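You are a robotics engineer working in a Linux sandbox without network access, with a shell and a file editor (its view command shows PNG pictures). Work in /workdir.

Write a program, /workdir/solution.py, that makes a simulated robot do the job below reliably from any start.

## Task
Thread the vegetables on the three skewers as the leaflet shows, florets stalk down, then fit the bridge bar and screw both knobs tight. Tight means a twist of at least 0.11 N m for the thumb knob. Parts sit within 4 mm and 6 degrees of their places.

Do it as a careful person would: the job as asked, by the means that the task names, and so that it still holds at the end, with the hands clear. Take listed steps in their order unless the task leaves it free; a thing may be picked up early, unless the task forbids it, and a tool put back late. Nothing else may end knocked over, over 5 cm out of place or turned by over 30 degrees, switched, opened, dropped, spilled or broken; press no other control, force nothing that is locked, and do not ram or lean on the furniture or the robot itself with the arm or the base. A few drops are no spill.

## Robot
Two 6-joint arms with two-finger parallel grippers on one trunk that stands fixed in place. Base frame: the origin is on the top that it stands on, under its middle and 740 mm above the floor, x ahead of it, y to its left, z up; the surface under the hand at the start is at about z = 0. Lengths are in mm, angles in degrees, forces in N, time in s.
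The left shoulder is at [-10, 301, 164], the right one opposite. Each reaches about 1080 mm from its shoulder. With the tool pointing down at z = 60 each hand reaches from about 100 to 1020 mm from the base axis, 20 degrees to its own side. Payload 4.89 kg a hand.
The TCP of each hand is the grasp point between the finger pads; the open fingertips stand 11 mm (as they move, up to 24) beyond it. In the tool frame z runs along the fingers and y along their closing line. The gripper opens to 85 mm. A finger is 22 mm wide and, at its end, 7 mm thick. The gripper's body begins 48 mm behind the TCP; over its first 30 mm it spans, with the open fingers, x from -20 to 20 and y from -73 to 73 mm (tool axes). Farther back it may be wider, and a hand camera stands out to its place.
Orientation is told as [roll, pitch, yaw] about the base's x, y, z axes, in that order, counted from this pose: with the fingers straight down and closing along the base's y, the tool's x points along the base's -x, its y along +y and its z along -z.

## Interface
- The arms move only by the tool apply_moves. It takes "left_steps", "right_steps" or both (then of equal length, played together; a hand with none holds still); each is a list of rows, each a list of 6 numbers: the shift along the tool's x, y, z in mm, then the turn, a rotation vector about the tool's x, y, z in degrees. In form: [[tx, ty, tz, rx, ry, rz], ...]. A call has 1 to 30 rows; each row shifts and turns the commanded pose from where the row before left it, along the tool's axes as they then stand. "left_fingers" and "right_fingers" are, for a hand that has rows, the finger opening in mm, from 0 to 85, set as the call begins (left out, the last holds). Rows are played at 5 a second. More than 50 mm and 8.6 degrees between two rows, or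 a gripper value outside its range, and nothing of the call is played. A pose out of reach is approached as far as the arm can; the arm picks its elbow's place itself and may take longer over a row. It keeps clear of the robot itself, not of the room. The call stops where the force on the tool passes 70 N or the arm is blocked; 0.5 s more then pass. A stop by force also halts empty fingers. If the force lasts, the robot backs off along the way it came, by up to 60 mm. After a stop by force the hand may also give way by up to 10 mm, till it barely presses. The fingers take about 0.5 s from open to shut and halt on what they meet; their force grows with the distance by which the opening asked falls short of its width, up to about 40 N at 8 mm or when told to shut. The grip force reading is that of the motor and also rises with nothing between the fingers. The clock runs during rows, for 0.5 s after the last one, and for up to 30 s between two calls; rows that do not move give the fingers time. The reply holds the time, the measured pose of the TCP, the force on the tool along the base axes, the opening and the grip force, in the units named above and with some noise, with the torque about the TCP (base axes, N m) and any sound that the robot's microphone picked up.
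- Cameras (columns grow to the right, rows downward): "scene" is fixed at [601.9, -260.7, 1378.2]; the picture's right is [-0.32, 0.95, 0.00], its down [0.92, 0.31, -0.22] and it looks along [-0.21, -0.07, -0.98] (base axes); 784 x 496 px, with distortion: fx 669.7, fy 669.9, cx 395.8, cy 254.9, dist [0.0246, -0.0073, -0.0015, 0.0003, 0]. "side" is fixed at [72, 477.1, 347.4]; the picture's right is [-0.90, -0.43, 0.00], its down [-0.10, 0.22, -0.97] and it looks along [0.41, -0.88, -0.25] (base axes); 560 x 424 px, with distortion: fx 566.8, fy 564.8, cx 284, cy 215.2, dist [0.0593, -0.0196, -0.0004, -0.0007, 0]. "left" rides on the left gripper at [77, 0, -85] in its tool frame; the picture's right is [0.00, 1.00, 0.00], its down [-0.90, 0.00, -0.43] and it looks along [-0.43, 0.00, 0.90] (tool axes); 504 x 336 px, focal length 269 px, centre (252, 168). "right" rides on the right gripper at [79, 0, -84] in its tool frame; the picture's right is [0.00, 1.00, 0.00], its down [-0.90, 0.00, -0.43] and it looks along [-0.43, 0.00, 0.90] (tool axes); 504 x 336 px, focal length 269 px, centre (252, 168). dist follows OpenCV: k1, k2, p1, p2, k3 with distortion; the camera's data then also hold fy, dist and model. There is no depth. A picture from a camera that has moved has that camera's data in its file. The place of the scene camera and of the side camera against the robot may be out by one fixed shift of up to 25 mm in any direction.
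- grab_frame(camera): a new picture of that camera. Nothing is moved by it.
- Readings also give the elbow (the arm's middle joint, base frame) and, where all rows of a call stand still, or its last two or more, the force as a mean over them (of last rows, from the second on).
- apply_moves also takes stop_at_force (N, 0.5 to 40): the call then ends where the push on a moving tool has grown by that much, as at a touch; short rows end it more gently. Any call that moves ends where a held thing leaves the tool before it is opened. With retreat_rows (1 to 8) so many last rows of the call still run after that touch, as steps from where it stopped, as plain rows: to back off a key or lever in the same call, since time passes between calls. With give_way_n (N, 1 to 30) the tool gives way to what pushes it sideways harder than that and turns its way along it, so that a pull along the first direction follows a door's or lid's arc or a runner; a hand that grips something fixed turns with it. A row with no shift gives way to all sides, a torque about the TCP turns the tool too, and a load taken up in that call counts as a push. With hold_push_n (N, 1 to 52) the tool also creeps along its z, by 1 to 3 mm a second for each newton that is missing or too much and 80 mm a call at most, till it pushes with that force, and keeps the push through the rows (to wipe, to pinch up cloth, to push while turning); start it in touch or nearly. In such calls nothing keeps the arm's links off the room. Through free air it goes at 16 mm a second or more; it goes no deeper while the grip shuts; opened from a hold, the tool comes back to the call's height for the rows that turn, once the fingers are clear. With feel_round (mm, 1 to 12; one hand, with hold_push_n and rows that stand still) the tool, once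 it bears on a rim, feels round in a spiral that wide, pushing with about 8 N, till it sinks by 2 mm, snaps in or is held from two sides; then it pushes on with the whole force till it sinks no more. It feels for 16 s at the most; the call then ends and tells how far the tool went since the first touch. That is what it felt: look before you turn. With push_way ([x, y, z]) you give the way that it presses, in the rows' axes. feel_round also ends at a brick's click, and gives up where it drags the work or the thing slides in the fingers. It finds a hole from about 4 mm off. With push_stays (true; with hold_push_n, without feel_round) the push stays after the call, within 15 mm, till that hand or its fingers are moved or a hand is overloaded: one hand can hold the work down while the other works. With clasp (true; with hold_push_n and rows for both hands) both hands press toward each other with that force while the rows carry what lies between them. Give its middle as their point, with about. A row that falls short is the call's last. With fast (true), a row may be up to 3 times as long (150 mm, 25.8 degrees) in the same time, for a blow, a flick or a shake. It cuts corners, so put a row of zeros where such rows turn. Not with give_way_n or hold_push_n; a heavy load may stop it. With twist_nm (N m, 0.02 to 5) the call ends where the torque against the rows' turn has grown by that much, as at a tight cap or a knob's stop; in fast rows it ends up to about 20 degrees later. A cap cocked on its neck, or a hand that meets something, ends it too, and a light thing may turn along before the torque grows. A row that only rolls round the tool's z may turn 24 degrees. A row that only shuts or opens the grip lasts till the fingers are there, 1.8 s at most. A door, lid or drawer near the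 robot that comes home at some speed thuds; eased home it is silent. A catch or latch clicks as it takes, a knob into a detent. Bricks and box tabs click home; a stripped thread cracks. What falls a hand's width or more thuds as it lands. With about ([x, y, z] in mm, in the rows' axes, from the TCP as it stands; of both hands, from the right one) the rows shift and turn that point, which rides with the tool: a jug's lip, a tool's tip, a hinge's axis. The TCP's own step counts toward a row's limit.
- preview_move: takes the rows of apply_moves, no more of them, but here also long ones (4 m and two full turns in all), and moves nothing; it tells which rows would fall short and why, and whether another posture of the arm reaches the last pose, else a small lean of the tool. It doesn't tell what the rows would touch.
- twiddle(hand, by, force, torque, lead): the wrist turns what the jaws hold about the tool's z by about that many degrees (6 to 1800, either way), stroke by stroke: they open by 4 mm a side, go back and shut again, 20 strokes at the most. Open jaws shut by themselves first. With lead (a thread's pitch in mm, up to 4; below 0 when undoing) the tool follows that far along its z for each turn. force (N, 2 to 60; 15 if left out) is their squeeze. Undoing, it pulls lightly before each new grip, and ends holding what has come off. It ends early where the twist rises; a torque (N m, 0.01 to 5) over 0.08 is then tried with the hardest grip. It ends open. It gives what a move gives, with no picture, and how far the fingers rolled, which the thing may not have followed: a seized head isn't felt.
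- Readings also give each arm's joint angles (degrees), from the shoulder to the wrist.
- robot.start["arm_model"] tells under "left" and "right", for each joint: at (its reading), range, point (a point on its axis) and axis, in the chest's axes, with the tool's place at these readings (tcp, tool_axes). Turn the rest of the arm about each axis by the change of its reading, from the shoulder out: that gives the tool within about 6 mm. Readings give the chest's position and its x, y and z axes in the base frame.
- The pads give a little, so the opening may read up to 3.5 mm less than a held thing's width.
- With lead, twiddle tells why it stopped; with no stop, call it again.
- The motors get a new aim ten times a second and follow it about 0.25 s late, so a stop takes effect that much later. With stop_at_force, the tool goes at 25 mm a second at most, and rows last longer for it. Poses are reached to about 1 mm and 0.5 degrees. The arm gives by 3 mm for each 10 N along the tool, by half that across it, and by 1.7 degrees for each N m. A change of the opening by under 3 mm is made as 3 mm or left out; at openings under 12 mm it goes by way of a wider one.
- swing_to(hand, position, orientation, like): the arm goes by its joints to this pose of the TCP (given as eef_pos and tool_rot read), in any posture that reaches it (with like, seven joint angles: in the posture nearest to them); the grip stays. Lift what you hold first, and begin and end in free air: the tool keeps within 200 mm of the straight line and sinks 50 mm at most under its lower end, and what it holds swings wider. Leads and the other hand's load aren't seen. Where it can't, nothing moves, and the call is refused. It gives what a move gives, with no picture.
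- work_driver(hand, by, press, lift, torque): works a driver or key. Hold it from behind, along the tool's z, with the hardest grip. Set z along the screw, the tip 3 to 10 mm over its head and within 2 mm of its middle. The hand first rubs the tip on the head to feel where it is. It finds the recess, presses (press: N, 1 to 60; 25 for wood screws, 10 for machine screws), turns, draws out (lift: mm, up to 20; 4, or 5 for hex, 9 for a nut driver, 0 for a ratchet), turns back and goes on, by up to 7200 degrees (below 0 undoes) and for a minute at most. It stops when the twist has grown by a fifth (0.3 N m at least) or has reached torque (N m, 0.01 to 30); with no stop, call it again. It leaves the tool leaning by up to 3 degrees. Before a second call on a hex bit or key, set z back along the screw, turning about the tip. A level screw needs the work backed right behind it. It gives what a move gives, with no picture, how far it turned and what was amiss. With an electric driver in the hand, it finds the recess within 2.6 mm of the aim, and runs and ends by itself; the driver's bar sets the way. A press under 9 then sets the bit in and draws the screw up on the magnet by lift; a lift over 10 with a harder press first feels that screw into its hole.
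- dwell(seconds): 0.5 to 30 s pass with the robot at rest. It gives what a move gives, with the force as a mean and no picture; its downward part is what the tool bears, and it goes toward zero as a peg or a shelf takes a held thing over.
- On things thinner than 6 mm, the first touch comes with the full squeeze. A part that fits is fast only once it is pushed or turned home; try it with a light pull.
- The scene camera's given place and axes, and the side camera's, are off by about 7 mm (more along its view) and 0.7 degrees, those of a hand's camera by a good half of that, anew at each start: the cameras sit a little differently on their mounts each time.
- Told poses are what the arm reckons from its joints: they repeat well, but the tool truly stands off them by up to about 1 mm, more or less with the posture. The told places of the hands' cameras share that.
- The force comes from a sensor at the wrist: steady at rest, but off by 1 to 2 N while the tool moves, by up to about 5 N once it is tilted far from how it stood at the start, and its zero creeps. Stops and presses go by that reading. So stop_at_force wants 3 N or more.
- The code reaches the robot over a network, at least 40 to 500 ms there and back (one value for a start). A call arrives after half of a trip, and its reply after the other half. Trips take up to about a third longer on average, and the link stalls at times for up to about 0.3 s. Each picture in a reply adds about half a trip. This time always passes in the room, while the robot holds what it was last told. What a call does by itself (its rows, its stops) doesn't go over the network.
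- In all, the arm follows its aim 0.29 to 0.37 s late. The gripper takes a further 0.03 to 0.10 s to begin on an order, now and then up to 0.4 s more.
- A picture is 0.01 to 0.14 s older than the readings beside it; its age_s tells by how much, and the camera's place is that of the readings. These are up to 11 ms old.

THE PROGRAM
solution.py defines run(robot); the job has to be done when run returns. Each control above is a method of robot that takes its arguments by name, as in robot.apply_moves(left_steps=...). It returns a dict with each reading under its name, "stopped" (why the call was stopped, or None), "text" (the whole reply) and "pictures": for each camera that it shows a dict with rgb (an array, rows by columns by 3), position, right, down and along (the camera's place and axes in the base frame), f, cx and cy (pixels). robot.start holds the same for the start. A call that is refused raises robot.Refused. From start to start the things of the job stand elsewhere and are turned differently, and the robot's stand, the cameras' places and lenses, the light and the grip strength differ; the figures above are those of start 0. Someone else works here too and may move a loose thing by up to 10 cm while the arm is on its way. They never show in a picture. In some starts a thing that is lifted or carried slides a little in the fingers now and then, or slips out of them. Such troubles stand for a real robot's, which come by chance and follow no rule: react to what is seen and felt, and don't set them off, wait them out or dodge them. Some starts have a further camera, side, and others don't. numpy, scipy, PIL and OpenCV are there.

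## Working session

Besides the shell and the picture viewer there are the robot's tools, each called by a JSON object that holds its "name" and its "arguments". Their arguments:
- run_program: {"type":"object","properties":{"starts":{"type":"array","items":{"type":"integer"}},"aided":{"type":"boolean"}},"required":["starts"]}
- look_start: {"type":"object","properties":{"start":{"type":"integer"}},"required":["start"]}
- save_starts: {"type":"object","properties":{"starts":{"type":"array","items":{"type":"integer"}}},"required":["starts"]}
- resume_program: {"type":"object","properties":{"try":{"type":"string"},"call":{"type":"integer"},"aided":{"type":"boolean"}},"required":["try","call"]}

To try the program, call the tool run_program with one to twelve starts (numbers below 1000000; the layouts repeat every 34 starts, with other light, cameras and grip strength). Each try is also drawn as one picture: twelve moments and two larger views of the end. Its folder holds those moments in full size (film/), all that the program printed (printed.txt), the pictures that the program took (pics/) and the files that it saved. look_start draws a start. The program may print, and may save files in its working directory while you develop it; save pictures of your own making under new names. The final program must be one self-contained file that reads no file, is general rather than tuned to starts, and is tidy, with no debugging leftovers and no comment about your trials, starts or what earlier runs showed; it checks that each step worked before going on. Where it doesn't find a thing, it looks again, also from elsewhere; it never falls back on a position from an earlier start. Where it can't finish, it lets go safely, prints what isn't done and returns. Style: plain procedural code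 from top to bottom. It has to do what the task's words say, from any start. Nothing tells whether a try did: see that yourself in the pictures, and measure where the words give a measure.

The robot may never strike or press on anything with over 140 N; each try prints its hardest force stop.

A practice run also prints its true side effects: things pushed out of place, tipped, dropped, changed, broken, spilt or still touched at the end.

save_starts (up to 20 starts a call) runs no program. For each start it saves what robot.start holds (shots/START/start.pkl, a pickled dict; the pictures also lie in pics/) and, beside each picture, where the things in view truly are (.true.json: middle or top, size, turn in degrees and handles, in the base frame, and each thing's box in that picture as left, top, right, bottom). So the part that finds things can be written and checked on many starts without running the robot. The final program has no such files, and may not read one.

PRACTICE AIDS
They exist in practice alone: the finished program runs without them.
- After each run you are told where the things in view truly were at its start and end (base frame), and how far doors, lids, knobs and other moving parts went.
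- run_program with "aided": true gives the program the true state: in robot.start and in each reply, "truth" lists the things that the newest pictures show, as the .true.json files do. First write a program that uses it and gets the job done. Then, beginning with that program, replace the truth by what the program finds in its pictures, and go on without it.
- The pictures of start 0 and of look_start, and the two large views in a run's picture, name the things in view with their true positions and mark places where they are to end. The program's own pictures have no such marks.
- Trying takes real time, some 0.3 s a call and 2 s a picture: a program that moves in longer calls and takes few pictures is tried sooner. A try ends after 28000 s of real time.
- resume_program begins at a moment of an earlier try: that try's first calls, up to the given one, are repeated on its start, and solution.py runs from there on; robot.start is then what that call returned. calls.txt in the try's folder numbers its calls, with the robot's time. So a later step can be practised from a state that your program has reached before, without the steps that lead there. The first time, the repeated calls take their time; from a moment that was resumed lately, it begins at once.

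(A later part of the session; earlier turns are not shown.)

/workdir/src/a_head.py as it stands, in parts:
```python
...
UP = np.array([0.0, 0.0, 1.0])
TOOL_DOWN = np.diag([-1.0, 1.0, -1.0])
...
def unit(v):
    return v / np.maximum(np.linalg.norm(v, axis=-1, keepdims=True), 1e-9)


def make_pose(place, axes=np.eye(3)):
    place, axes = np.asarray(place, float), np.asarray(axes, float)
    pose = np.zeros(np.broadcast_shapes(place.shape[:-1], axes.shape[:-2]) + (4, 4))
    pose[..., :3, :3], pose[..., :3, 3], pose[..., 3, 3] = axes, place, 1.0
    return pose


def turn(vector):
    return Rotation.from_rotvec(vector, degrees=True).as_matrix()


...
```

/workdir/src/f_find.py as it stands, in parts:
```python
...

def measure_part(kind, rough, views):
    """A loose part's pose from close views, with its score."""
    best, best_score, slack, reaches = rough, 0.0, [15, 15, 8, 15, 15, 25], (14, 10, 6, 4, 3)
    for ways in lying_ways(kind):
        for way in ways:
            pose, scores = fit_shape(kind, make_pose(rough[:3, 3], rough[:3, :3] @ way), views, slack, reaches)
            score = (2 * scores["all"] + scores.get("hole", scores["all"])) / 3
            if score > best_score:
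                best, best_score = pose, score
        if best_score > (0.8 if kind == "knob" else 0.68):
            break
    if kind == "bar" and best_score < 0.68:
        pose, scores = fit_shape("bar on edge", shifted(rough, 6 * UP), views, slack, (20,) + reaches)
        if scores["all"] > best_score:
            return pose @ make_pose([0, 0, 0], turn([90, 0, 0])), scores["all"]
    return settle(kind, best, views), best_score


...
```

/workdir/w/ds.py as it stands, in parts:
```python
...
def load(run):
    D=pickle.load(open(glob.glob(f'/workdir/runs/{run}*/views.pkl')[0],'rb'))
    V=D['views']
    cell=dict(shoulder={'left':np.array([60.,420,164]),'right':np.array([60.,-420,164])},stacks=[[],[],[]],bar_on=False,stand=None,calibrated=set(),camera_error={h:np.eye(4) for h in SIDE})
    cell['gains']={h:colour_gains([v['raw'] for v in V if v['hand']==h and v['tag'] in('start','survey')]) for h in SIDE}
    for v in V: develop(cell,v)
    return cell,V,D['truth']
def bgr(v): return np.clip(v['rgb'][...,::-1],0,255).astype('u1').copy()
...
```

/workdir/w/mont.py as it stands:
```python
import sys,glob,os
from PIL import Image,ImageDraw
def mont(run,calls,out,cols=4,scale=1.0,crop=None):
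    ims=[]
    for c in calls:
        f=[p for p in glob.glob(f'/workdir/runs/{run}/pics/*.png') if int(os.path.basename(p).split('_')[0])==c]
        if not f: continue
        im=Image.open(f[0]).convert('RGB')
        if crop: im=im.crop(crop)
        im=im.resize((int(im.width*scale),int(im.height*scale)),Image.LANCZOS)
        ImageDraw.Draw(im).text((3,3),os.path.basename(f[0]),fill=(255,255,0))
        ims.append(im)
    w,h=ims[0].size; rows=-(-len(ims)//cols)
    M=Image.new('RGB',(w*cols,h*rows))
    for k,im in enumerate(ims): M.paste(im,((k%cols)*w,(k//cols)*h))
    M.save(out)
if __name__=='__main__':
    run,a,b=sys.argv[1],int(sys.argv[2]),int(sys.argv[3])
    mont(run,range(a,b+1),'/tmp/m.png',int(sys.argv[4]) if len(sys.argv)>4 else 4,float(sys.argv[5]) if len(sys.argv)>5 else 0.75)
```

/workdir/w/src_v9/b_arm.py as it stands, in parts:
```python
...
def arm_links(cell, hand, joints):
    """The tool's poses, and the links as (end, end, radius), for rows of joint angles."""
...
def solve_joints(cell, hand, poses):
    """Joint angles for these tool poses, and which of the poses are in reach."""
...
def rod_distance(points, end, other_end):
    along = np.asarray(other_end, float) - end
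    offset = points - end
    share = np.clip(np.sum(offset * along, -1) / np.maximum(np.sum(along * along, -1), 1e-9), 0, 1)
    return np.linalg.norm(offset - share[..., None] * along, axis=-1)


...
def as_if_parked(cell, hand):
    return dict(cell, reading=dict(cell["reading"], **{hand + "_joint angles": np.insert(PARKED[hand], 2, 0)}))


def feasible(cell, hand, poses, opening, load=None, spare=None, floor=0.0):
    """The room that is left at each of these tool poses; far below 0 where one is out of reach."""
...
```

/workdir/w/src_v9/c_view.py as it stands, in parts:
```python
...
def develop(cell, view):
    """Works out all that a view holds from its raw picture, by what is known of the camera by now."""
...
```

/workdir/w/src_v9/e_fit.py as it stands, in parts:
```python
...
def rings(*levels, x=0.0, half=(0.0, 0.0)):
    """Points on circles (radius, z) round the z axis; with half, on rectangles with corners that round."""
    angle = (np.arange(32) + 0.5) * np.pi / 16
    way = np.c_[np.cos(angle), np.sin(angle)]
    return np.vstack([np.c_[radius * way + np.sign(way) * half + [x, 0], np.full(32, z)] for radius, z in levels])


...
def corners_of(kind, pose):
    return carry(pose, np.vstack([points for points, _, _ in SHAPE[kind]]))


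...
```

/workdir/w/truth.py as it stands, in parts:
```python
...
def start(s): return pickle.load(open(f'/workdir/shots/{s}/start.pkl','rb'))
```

```bash
cd /workdir; for s in 64 47 4 22; do echo "#### $s"; grep -A400 "DROPPED" runs/049_start$s/log.txt | grep -E "===|DROPPED|measure_part|take |drag |NOT THERE|put_down \[|enter" | sed -E 's/the force on the tool changed.*//; s/ F \[[^]]*\]//; s/ v\[[^]]*\]//; s/ yaw [-0-9.]+//g; s/measure_part/mp/' | awk '{$1="";$2=""; print}' | cut -c1-105 | tail -22; done
```

```text
#### 64
  drag right to [ 227.2 -451.8 15.5]
  take right FAILED [ 227.2 -451.8 15.5] tilt 54.4 w 0.0 18.0N
  mp floret [ 157.5 -491.5 15. ] tilt 53.5 score 0.77 err [-0.5 1.5 -2. ] true tilt 56
  drag right to [ 202.6 -425.4 15. ]
  take right FAILED [ 202.6 -425.4 15. ] tilt 53.5 w 0.0 18.7N
  mp floret [ 157.9 -492.3 16.1] tilt 54.8 score 0.72 err [-0.1 0.7 -0.9] true tilt 56
  drag right to [ 207.3 -429.4 16.1]
  take right FAILED [ 207.3 -429.4 16.1] tilt 54.8 w 0.0 18.8N
  mp floret [ 158. -491.9 16.3] tilt 53.2 score 0.74 err [ 0. 1.1 -0.7] true tilt 56
  drag right to [ 211.6 -432.5 16.3]
  take right FAILED [ 211.6 -432.5 16.3] tilt 53.2 w 0.0 17.2N
  mp floret [ 157.8 -491.9 15.7] tilt 53.2 score 0.74 err [-0.2 1.1 -1.3] true tilt 56
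  drag right to [ 217. -438.1 15.7]
  take right FAILED [ 217. -438.1 15.7] tilt 53.2 w 0.0 15.1N
  mp floret [ 158. -491.9 15.8] tilt 54.8 score 0.73 err [ 0. 1.1 -1.2] true tilt 56
  drag right to [ 227.9 -453. 15.8]
  take right FAILED [ 227.9 -453. 15.8] tilt 54.8 w 0.0 19.0N
  mp floret [ 157.5 -491.6 15.5] tilt 53.7 score 0.77 err [-0.5 1.4 -1.5] true tilt 56
  drag right to [ 227. -451.8 15.5]
  take right FAILED [ 227. -451.8 15.5] tilt 53.7 w 0.0 18.8N
  mp floret [ 389.5 -251.8 14.2] tilt 66.4 score 0.48 err [ 0.5 8.2 -10.8] true tilt 55
  examine NOT THERE [ 392. -258. 16.]
#### 47
  mp floret [ 392.6 -510.1 23.8] tilt 52.4 score 0.72 err [ 0.6 -1.1 -1.2] true tilt 56
  take right FAILED [ 392.6 -510. 24.2] tilt 52.4 w 54.0 0.2N
  mp floret [ 392.5 -509.6 24.3] tilt 53.0 score 0.71 err [ 0.5 -1.6 -0.7] true tilt 56
  drag right to [ 435.7 -522. 24.3]
  take right FAILED [ 435.7 -522. 24.3] tilt 53.0 w 0.0 18.6N
  mp floret [ 392.8 -509.4 23.2] tilt 55.1 score 0.59 err [ 0.8 -1.4 -1.8] true tilt 56
  take right FAILED [ 392.7 -509.5 23.6] tilt 53.5 w 52.9 0.0N
  mp floret [ 392.5 -509.6 23.5] tilt 53.4 score 0.67 err [-0.5 -1.6 -1.5] true tilt 56
  drag right to [ 436.6 -518.5 23.5]
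  take right FAILED [ 436.6 -518.5 23.5] tilt 53.4 w 0.0 18.9N
  mp floret [ 393. -509.9 24.2] tilt 53.0 score 0.71 err [ 0. -1.9 -0.8] true tilt 56
  take right FAILED [ 393.1 -509.8 24.4] tilt 52.7 w 53.3 0.2N
  mp floret [ 392.5 -509.6 23.5] tilt 54.3 score 0.67 err [ 0.5 -1.6 -1.5] true tilt 56
  drag right to [ 437.5 -508.3 23.5]
  take right FAILED [ 437.5 -508.3 23.5] tilt 54.3 w 0.0 17.8N
  mp floret [ 392.8 -509.7 24. ] tilt 53.4 score 0.69 err [ 0.8 -1.7 -1. ] true tilt 56
  take right FAILED [ 392.9 -509.9 24.2] tilt 52.8 w 54.4 0.1N
  mp floret [ 392.3 -509.5 24.1] tilt 55.5 score 0.67 err [ 0.3 -1.5 -0.9] true tilt 56
  drag right to [ 436.8 -502.7 24.1]
  take right FAILED [ 436.8 -502.7 24.1] tilt 55.5 w 0.0 14.3N
  mp floret [ 392.3 -509.8 23.6] tilt 53.2 score 0.60 err [ 0.3 -1.8 -1.4] true tilt 56
  take right FAILED [ 392.5 -509.9 23.6] tilt 53.4 w 54.0 0.0N
#### 4
  examine NOT THERE [359. 285. 6.]
  mp pepper [433.8 -91.1 16.8] tilt 89.4 score 0.83 err [-0.2 -0.1 -1.2] true tilt 90
  take left ok [ 2.7 0. 19.5] askew -70.4 w 34.4 14.1N
  put_down [243. 189.6 92.4]
  mp pepper [232.3 198.7 6. ] tilt 0.0 score 0.85 err [ 0.3 -0.3 -0. ] true tilt 0
  take left ok [ 0.6 0. 20.2] askew -0.2 w 34.4 12.1N
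  DROPPED [ -6.7 -23.6 -10. ]
  mp pepper [ 174.8 -223.1 10.1] tilt 9.2 score 0.69
  take left ok [ 1.1 0. 19.7] askew 9.1 w 34.4 14.0N
  enter True spin 0 aim [-0.4 0.4] (-0.1,-0.0)6.5
  === corn on 2
  mp corn [414.6 118.2 19. ] tilt 0.0 score 0.85 err [ 0.6 0.2 -0. ] true tilt 0
  take left ok [ 1. -0. 14.] askew -0.4 w 41.2 11.6N
  DROPPED [ -0.4 24.8 -10. ]
  mp corn [ 262.5 -165.1 26. ] tilt 19.4 score 0.66 err [ 0.5 -0.1 -0. ] true tilt 159
  take left FAILED [ 262.5 -165. 26. ] tilt 19.4 w 57.1 0.1N
  mp corn [ 261.8 -165.5 26.4] tilt 20.0 score 0.70 err [-0.2 -0.5 0.4] true tilt 159
  drag left to [ 217.2 -159.6 26.4]
  take left FAILED [ 217.2 -159.6 26.4] tilt 20.0 w 0.0 20.1N
  mp corn [ 229. -160.7 20.5] tilt 41.2 score 0.83 err [-0. 0.3 -1.5] true tilt 138
  take right ok [-1.1 -0. 16.9] askew -50.4 w 41.2 10.1N
  enter True spin 0 aim [ 0.3 -0.2] (0.3,-0.9)4.3 (0.8,0.6)6.9
#### 22
  enter True spin 0 aim [-0.6 -0.1] (-0.4,-1.2)1.9 (-0.3,0.8)0.8 (-1.1,-1.8)2.9 (-1.7,-2.3)2.7 (-3.2,-1.0
  === courgette on 0
  mp courgette [ 340.4 -242.3 27.2] tilt 3.1 score 0.67 err [ 0.4 0.7 -0.8] true tilt 180
  take right ok [ 0.5 0. 15.1] askew -2.2 w 38.0 11.3N
  DROPPED [ 10.4 -20.9 -10. ]
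  examine NOT THERE [ 398. -138. 10.]
  mp courgette [ 341.7 -168.4 13.9] tilt 69.7 score 0.32 err [-33.3 -16.4 -12.1] true tilt 0
  mp floret [ 342. -172.2 27.6] tilt 88.9 score 0.64 err [ 0. 0.8 -1.4] true tilt 90
  examine NOT THERE [ 335. -168. 10.]
  mp courgette [ 338.1 -167. 11.9] tilt 79.0 score 0.36 err [-36.9 -15. -14.1] true tilt 0
  mp floret [ 347.3 -173.8 19.5] tilt 93.5 score 0.49 err [ 5.3 -0.8 -9.5] true tilt 90
  examine NOT THERE [ 344. -174. 10.]
  mp courgette [ 374.6 -126.8 21.8] tilt 79.5 score 0.25 err [-0.4 25.2 -4.2] true tilt 0
  examine NOT THERE [ 368. -123. 10.]
  mp courgette [ 336.8 -171.4 15.5] tilt 25.7 score 0.37 err [-38.2 -19.4 -10.5] true tilt 0
  mp floret [ 342.2 -172.2 26.5] tilt 90.6 score 0.57 err [ 0.2 0.8 -2.5] true tilt 90
  examine NOT THERE [ 344. -174. 10.]
  mp courgette [ 381.8 -141.3 -2.2] tilt 44.1 score 0.35 err [ 6.8 10.7 -28.2] true tilt 0
  examine NOT THERE [ 398. -138. 10.]
  examine NOT THERE [ 368. -123. 10.]
  examine NOT THERE [ 377. -114. 10.]
  examine NOT THERE [ 377. -114. 10.]
```

```bash
cd /workdir; cat > w/t_lean2.py <<'E'
from ds import *
np.set_printoptions(precision=0,suppress=True,linewidth=200)
ims=[]
for run,place,t in (('049_start64',[215.2,-110.3,33.5],198),('049_start52',[228.9,-334.5,33.8],120)):
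    D=pickle.load(open(f'/workdir/runs/{run}/views.pkl','rb'));cell,V=D['cell'],D['views']
    print(run,'leaflets',np.array(cell['leaflets']),'walls',cell['side_wall'],cell['far_wall'])
    T={(x['name'],tuple(x['centre'])):x for v in V[:24] for x in v.get('all') or []}
    print({k:v for k,v in list(T.values())[0].items()})
    print([(x['name'],x['centre'],x.get('size')) for x in T.values() if x['name'][:4] not in('corn','pepp','cour','core','thum','brid','roas')])
    for sign in (1,-1):
      for way in range(0,360,20):
        tool=make_pose(place,turn(way*UP)@TOOL_DOWN@turn([0,55*sign,0]));q,ok=solve_joints(cell,'left',tool)
        if ok[0]:
            L=arm_links(cell,'left',q)[1]
            if L[4][1][0,2]<130: print(sign,way,'elbow',L[4][0][0],'wrist1',L[4][1][0],'room %.0f'%feasible(as_if_parked(cell,'right'),'left',tool[None],39,floor=-15)[0])
    sv=[v for v in V[:24] if v['tag']=='survey']
    for v in sv[:4]: develop(cell,v)
    ims.append(np.hstack([cv2.resize(bgr(v),None,fx=.75,fy=.75) for v in sv[:4]]))
cv2.imwrite('/tmp/m.png',np.vstack(ims))
E
cd w; python3 t_lean2.py
```

```text
049_start64 leaflets [[ 537. -450.  -30.]
 [ 579.  267.  522.]] walls -639.0 752.0
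{'name': 'roasting stand', 'centre': [372.0, -226.0, 62.0], 'size': [210.0, 100.0, 124.0], 'yaw': -89.0, 'tilt': 0, 'foot_top_z': [0.0, 124.0]}
[]
1 80 elbow [249. 251. 505.] wrist1 [269. 234. 114.] room 25
1 100 elbow [239. 210. 487.] wrist1 [233. 217.  95.] room 25
1 140 elbow [148. 155. 485.] wrist1 [161. 119.  95.] room -47
1 160 elbow [114. 155. 492.] wrist1 [135.  63. 111.] room -73
-1 260 elbow [249. 251. 505.] wrist1 [269. 234. 114.] room 16
-1 280 elbow [239. 210. 487.] wrist1 [233. 217.  95.] room 16
-1 300 elbow [197. 174. 482.] wrist1 [196. 175.  90.] room -11
-1 320 elbow [148. 155. 485.] wrist1 [161. 119.  95.] room -47
-1 340 elbow [114. 155. 492.] wrist1 [135.  63. 111.] room -73
049_start52 leaflets [[ 531. -507.  -81.]
 [ 579.  267.  522.]] walls -636.0 752.0
{'name': 'roasting stand', 'centre': [368.0, -240.0, 62.0], 'size': [210.0, 100.0, 124.0], 'yaw': -90.0, 'tilt': 0, 'foot_top_z': [0.0, 124.0]}
[]
1 60 elbow [245. 161. 446.] wrist1 [378. -17. 123.] room -44
1 80 elbow [229. 147. 443.] wrist1 [332. -12. 100.] room -17
1 100 elbow [200. 130. 441.] wrist1 [281. -29.  92.] room 19
1 140 elbow [134.  94. 426.] wrist1 [ 185. -113.   97.] room -27
1 160 elbow [111.  82. 416.] wrist1 [ 154. -165.  115.] room -43
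-1 240 elbow [245. 161. 446.] wrist1 [378. -17. 123.] room -44
-1 260 elbow [229. 147. 443.] wrist1 [332. -12. 100.] room -17
-1 280 elbow [200. 130. 441.] wrist1 [281. -29.  92.] room 2
-1 300 elbow [165. 111. 436.] wrist1 [229. -65.  91.] room 3
-1 320 elbow [134.  94. 426.] wrist1 [ 185. -113.   97.] room -27
-1 340 elbow [111.  82. 416.] wrist1 [ 154. -165.  115.] room -43
```

View /workdir/runs/049_start52/film.png

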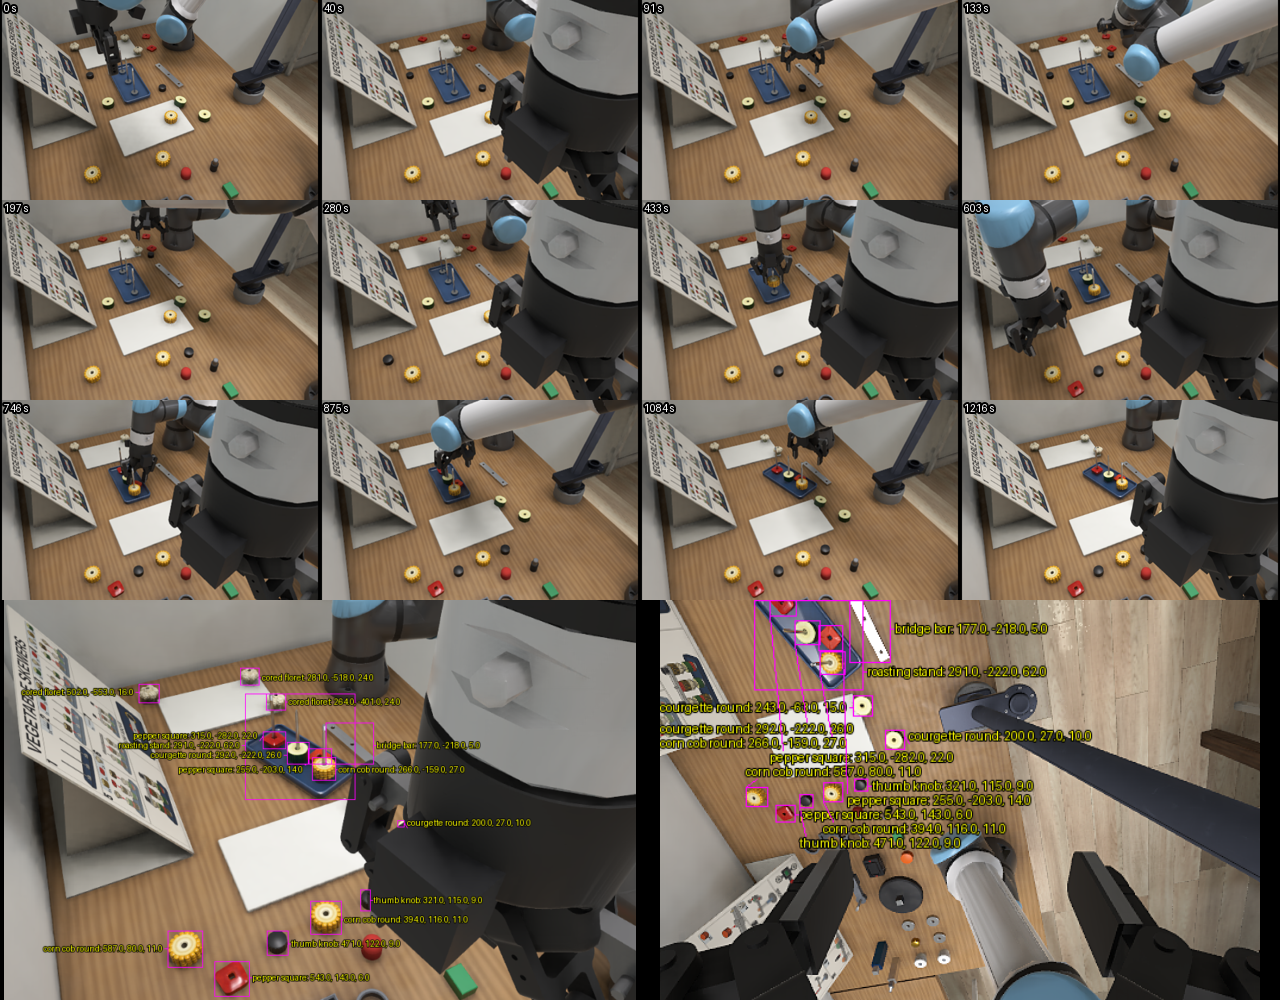

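```bash
cd /workdir; awk '$2>110 && $2<127' runs/049_start52/calls.txt | tr '\n' '|'; echo; awk '$2>188 && $2<204' runs/049_start64/calls.txt | tr '\n' '|'; cat > solution.py <<'E'
def run(robot):
    print({k: v for k, v in robot.start.items() if k.startswith("left") or k in ("t", "stopped")})
    for camera in ("scene", "side", "right"):
        try:
            robot.grab_frame(camera=camera)
        except robot.Refused as refusal:
            print(refusal)
E
```

```text
71 115.8 s apply_moves|72 120.1 s apply_moves|73 122.2 s apply_moves|74 124.0 s apply_moves|75 126.3 s apply_moves|76 126.7 s preview_move|
120 193.6 s apply_moves|121 194.6 s apply_moves|122 198.5 s apply_moves|123 199.7 s apply_moves|124 201.4 s apply_moves|125 203.5 s apply_moves|126 203.8 s preview_move|
```

{"name": "resume_program", "arguments": {"try": "049_start52", "call": 72, "aided": true}}

```text
start 52: the program ran to its end; ended at 122 s after 3 calls; force stops 0; side effects: sk corn is still touched; sk knob is still touched; picture: runs/050_start52/film.png
truly, at the start (base frame, mm): roasting stand middle [368.0, -240.0, 62.0], turned -90.0 degrees; corn cob round middle [587.0, 80.0, 11.0], turned -25.0 degrees; pepper square middle [177.0, -521.0, 6.0], turned -33.0 degrees; courgette round middle [243.0, -62.0, 15.0], turned -65.0 degrees; cored floret middle [264.0, -401.0, 24.0], turned -78.0 degrees; courgette round middle [470.0, -164.0, 10.0], turned -155.0 degrees; cored floret middle [502.0, -553.0, 16.0], turned 58.0 degrees; corn cob round middle [306.0, -8.0, 19.0], turned -93.0 degrees; pepper square middle [370.0, -582.0, 6.0], turned -137.0 degrees; pepper square middle [194.0, -418.0, 6.0], turned -66.0 degrees; courgette round middle [200.0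, 27.0, 10.0], turned 102.0 degrees; cored floret middle [281.0, -518.0, 24.0], turned -146.0 degrees; corn cob round middle [394.0, 116.0, 11.0], turned -166.0 degrees; bridge bar middle [210.0, -218.0, 5.0], turned -81.0 degrees; thumb knob middle [489.0, -342.0, 9.0], turned 152.0 degrees; thumb knob middle [265.0, -158.0, 9.0], turned 102.0 degrees
truly, at the end (base frame, mm): roasting stand middle [368.0, -240.0, 62.0], turned -90.0 degrees; corn cob round middle [587.0, 80.0, 11.0], turned -25.0 degrees; pepper square middle [177.0, -521.0, 6.0], turned -33.0 degrees; courgette round middle [243.0, -62.0, 15.0], turned -65.0 degrees; cored floret middle [264.0, -401.0, 24.0], turned -78.0 degrees; courgette round middle [470.0, -164.0, 10.0], turned -155.0 degrees; cored floret middle [502.0, -553.0, 16.0], turned 58.0 degrees; corn cob round middle [307.0, -8.0, 21.0], turned -93.0 degrees; pepper square middle [370.0, -582.0, 6.0], turned -137.0 degrees; pepper square middle [194.0, -418.0, 6.0], turned -66.0 degrees; courgette round middle [200.0, 27.0, 10.0], turned 102.0 degrees; cored floret middle [281.0, -518.0, 24.0], turned -146.0 degrees; corn cob round middle [394.0, 116.0, 11.0], turned -166.0 degrees; bridge bar middle [210.0, -218.0, 5.0], turned -81.0 degrees; thumb knob middle [489.0, -342.0, 9.0], turned 152.0 degrees; thumb knob middle [226.0, -349.0, 24.0], turned -46.0 degrees
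{'stopped': 'stopped in row 17 (left hand): the arm was blocked (forearm on something outside); the commanded pose is now the measured one', 't': 120.1, 'left_eef_pos': [228.8, -334.7, 33.8], 'left_tool_rot': [0.7, -55.7, -100.7], 'left_wrist_force': [2.2, -0.4, 1.2], 'left_mean force': [2.02, -0.4, 1.09], 'left_torque': [0.25, 0.15, -0.27], 'left_gripper_width': 26.5, 'left_grip_force': 29.3, 'left_joint angles': [56.9, 49.3, 0.0, 102.1, 198.4, 55.8, -28.1], 'left_elbow': [230.1, 146.0, 441.0], "left joints allow a turn about the tool's z of": [140.0, -200.0]}
```

{"name": "resume_program", "arguments": {"try": "049_start64", "call": 122, "aided": true}}

```text
start 64: the program ran to its end; ended at 199 s after 3 calls; force stops 0; side effects: sk knob is still touched; rig mic is still touched; picture: runs/051_start64/film.png
truly, at the start (base frame, mm): roasting stand middle [372.0, -226.0, 62.0], turned -89.0 degrees; corn cob round middle [164.0, -179.0, 11.0], turned -101.0 degrees; pepper square middle [550.0, -582.0, 6.0], turned 126.0 degrees; courgette round middle [375.0, 117.0, 10.0], turned 27.0 degrees; cored floret middle [371.0, -365.0, 17.0], turned -65.0 degrees; courgette round middle [236.0, 106.0, 10.0], turned -146.0 degrees; cored floret middle [479.0, -347.0, 16.0], turned -131.0 degrees; corn cob round middle [231.0, -188.0, 11.0], turned 2.0 degrees; pepper square middle [198.0, -273.0, 6.0], turned -166.0 degrees; pepper square middle [603.0, -509.0, 6.0], turned 89.0 degrees; courgette round middle [493.0, -162.0, 10.0], turned -72.0 degrees; cored floret middle [142.0, -500.0, 16.0], turned 112.0 degrees; corn cob round middle [136.0, -64.0, 11.0], turned -77.0 degrees; bridge bar middle [466.0, -218.0, 5.0], turned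 -84.0 degrees; thumb knob middle [259.0, -300.0, 9.0], turned -132.0 degrees; thumb knob middle [261.0, -237.0, 9.0], turned 84.0 degrees
truly, at the end (base frame, mm): roasting stand middle [372.0, -226.0, 62.0], turned -89.0 degrees; corn cob round middle [164.0, -179.0, 11.0], turned -101.0 degrees; pepper square middle [550.0, -582.0, 6.0], turned 126.0 degrees; courgette round middle [375.0, 117.0, 10.0], turned 27.0 degrees; cored floret middle [371.0, -365.0, 17.0], turned -65.0 degrees; courgette round middle [236.0, 106.0, 10.0], turned -146.0 degrees; cored floret middle [479.0, -347.0, 16.0], turned -131.0 degrees; corn cob round middle [231.0, -188.0, 11.0], turned 2.0 degrees; pepper square middle [198.0, -273.0, 6.0], turned -166.0 degrees; pepper square middle [603.0, -509.0, 6.0], turned 89.0 degrees; courgette round middle [493.0, -162.0, 10.0], turned -72.0 degrees; cored floret middle [142.0, -500.0, 16.0], turned 112.0 degrees; corn cob round middle [136.0, -64.0, 11.0], turned -77.0 degrees; bridge bar middle [466.0, -218.0, 5.0], turned -84.0 degrees; thumb knob middle [445.0, 132.0, 9.0], turned 140.0 degrees; thumb knob middle [218.0, -125.0, 23.0], turned -82.0 degrees
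{'stopped': 'stopped in row 16 (left hand): the arm was blocked (forearm on something outside); the commanded pose is now the measured one', 't': 198.5, 'left_eef_pos': [215.2, -110.3, 33.6], 'left_tool_rot': [-0.1, 55.0, 100.2], 'left_wrist_force': [-0.3, -0.8, 1.3], 'left_torque': [0.24, -0.02, 0.05], 'left_gripper_width': 26.6, 'left_grip_force': 22.4, 'left_joint angles': [48.2, 40.6, 0.0, 140.9, 232.1, 64.6, 160.6], 'left_elbow': [239.1, 209.1, 487.0], "left joints allow a turn about the tool's z of": [330.0, -10.0]}
```

```bash
cd /workdir/w; cat > t3.py <<'E'
from ds import *
np.set_printoptions(precision=1,suppress=True,linewidth=200)
cell=pickle.load(open('/workdir/runs/049_start52/views.pkl','rb'))['cell']
print(cell['shoulder'])
for q in([56.9,49.3,102.1,198.4,55.8,-28.1],[48.2,40.6,140.9,232.1,64.6,160.6]):
    P,L=arm_links(cell,'left',np.array(q));print(P[0,:3,3],[(a[0],b[0]) for a,b,r in L[4:7]])
    e,w=L[4][0][0],L[4][1][0];f=unit(w-e)
    corn=corners_of('corn',make_pose([306,-8,19]))
    corn=np.vstack([corn,rings((0,30),(8,30),(15,30))+[306,-8,0]])
    for ext in(0,15,30,45): print(ext,rod_distance(corn,e,w+ext*f).min(),end='; ')
    print()
E
python3 t3.py; cat truth.py | head -20
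```

```text
{'left': array([ 60.2, 420.1, 164.1]), 'right': array([  60.2, -419.9,  164.1])}
[ 229.6 -334.2   33.7] [(array([230.3, 146.4, 441.2]), array([332.8, -10.8,  97.1])), (array([362.1,   8.3,  97.1]), array([226.4, -80.2,  97.1])), (array([214.1, -61.3,  72.9]), array([ 263.6, -137.3,  170.2]))]
0 67.4707848284493; 15 55.298464457458586; 30 44.62079417707168; 45 36.6975198692422; 
[ 215.3 -110.2   33.4] [(array([239.3, 209.3, 486.8]), array([232.5, 216.9,  94.9])), (array([258.6, 240.2,  94.9]), array([137.8, 132.3,  94.9])), (array([123.9, 147.9,  69.4]), array([180.1,  84.9, 172.2]))]
0 226.25130072973622; 15 222.55996437068453; 30 219.8322642367657; 45 218.10435818260493; 
import json,glob,pickle,numpy as np
def things(s):
    th={}
    for f in glob.glob(f'/workdir/shots/{s}/pics/*.true.json'):
        for t in json.load(open(f))['things']:
            th[(t['name'],tuple(t['centre']))]=t
    return list(th.values())
def start(s): return pickle.load(open(f'/workdir/shots/{s}/start.pkl','rb'))
```

View /workdir/runs/050_start52/film.png

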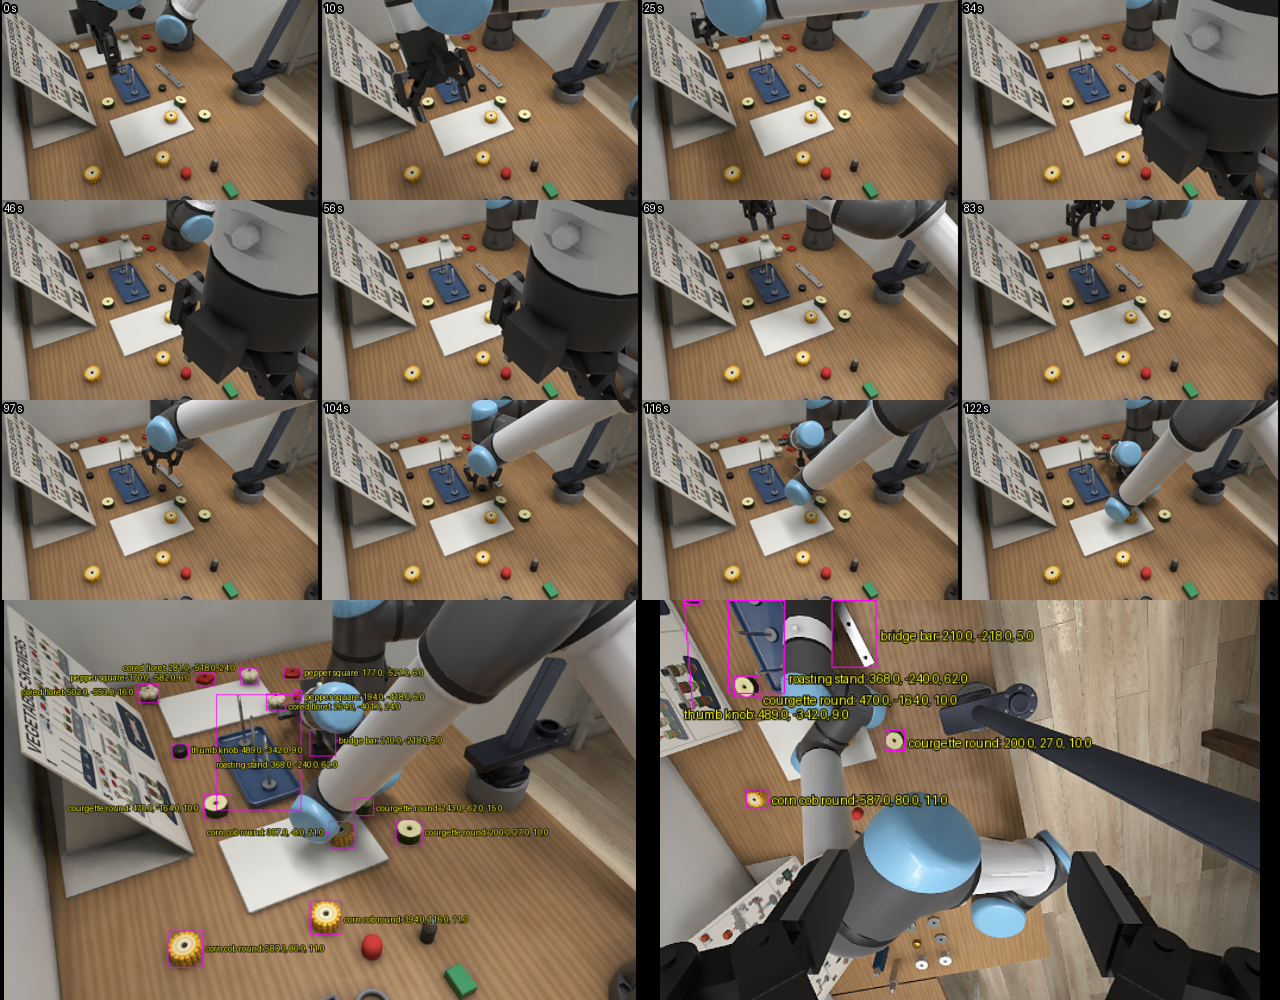

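```bash
cd /workdir && cp w/final_1.py solution.py && md5sum solution.py && ls src w | head -120 && wc -l src/* && cat w/build.sh
```

```text
82ff9624be2c62cb16552712cfa5b1a2  solution.py
src:
a_head.py
b_arm.py
c_view.py
d_calib.py
e_fit.py
f_find.py
g_survey.py
h_grasp.py
i_thread.py
j_job.py

w:
a.png
b.png
build.sh
c.png
c1.txt
c2.txt
cal_006_start20.pkl
cal_006_start3.pkl
cal_006_start6.pkl
cam.py
d.png
dev_base.py
dev_data.py
dev_grip.py
dev_phys.py
ds.py
e1.py
ed.py
final_1.py
final_before_tidy.py
kin0.py
lib0.py
mont.py
o1.txt
o2.txt
picks_104.json
picks_105.json
picks_107.json
picks_123.json
picks_128.json
picks_129.json
picks_130.json
picks_131.json
picks_133.json
picks_135.json
picks_205.json
picks_210.json
picks_211.json
picks_214.json
picks_216.json
picks_217.json
picks_218.json
picks_224.json
picks_227.json
picks_234.json
picks_236.json
picrun.py
plan2.txt
poses.py
prev2.pkl
prev3.pkl
src_v1
src_v2
src_v3
src_v4
src_v5
src_v6
src_v7
src_v8
src_v9
stat.py
t1.py
t2.py
t3.py
t_cal.py
t_cal2.py
t_cross.py
t_det.py
t_exam.py
t_hole.py
t_hole2.py
t_hole3.py
t_lean.py
t_lean2.py
t_pick.py
t_plan.py
t_plan2.py
t_rest.py
t_same.py
t_tray.py
t_tw.py
truth.py
x1.py
x_data.py
x_drop.py
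x_hard.py
x_near.py
x_prev.py
x_resume.py
x_torque.py
x_torque2.py
z_dev.py
   86 src/a_head.py
  347 src/b_arm.py
  176 src/c_view.py
   63 src/d_calib.py
  114 src/e_fit.py
  221 src/f_find.py
   94 src/g_survey.py
  337 src/h_grasp.py
  255 src/i_thread.py
   99 src/j_job.py
 1792 total
cd /workdir; if [ "$1" = final ]; then cat src/[a-y]_*.py > solution.py; else cat src/[a-y]_*.py w/z_dev.py $1 > solution.py; fi; python -m py_compile solution.py && wc -l solution.py
```

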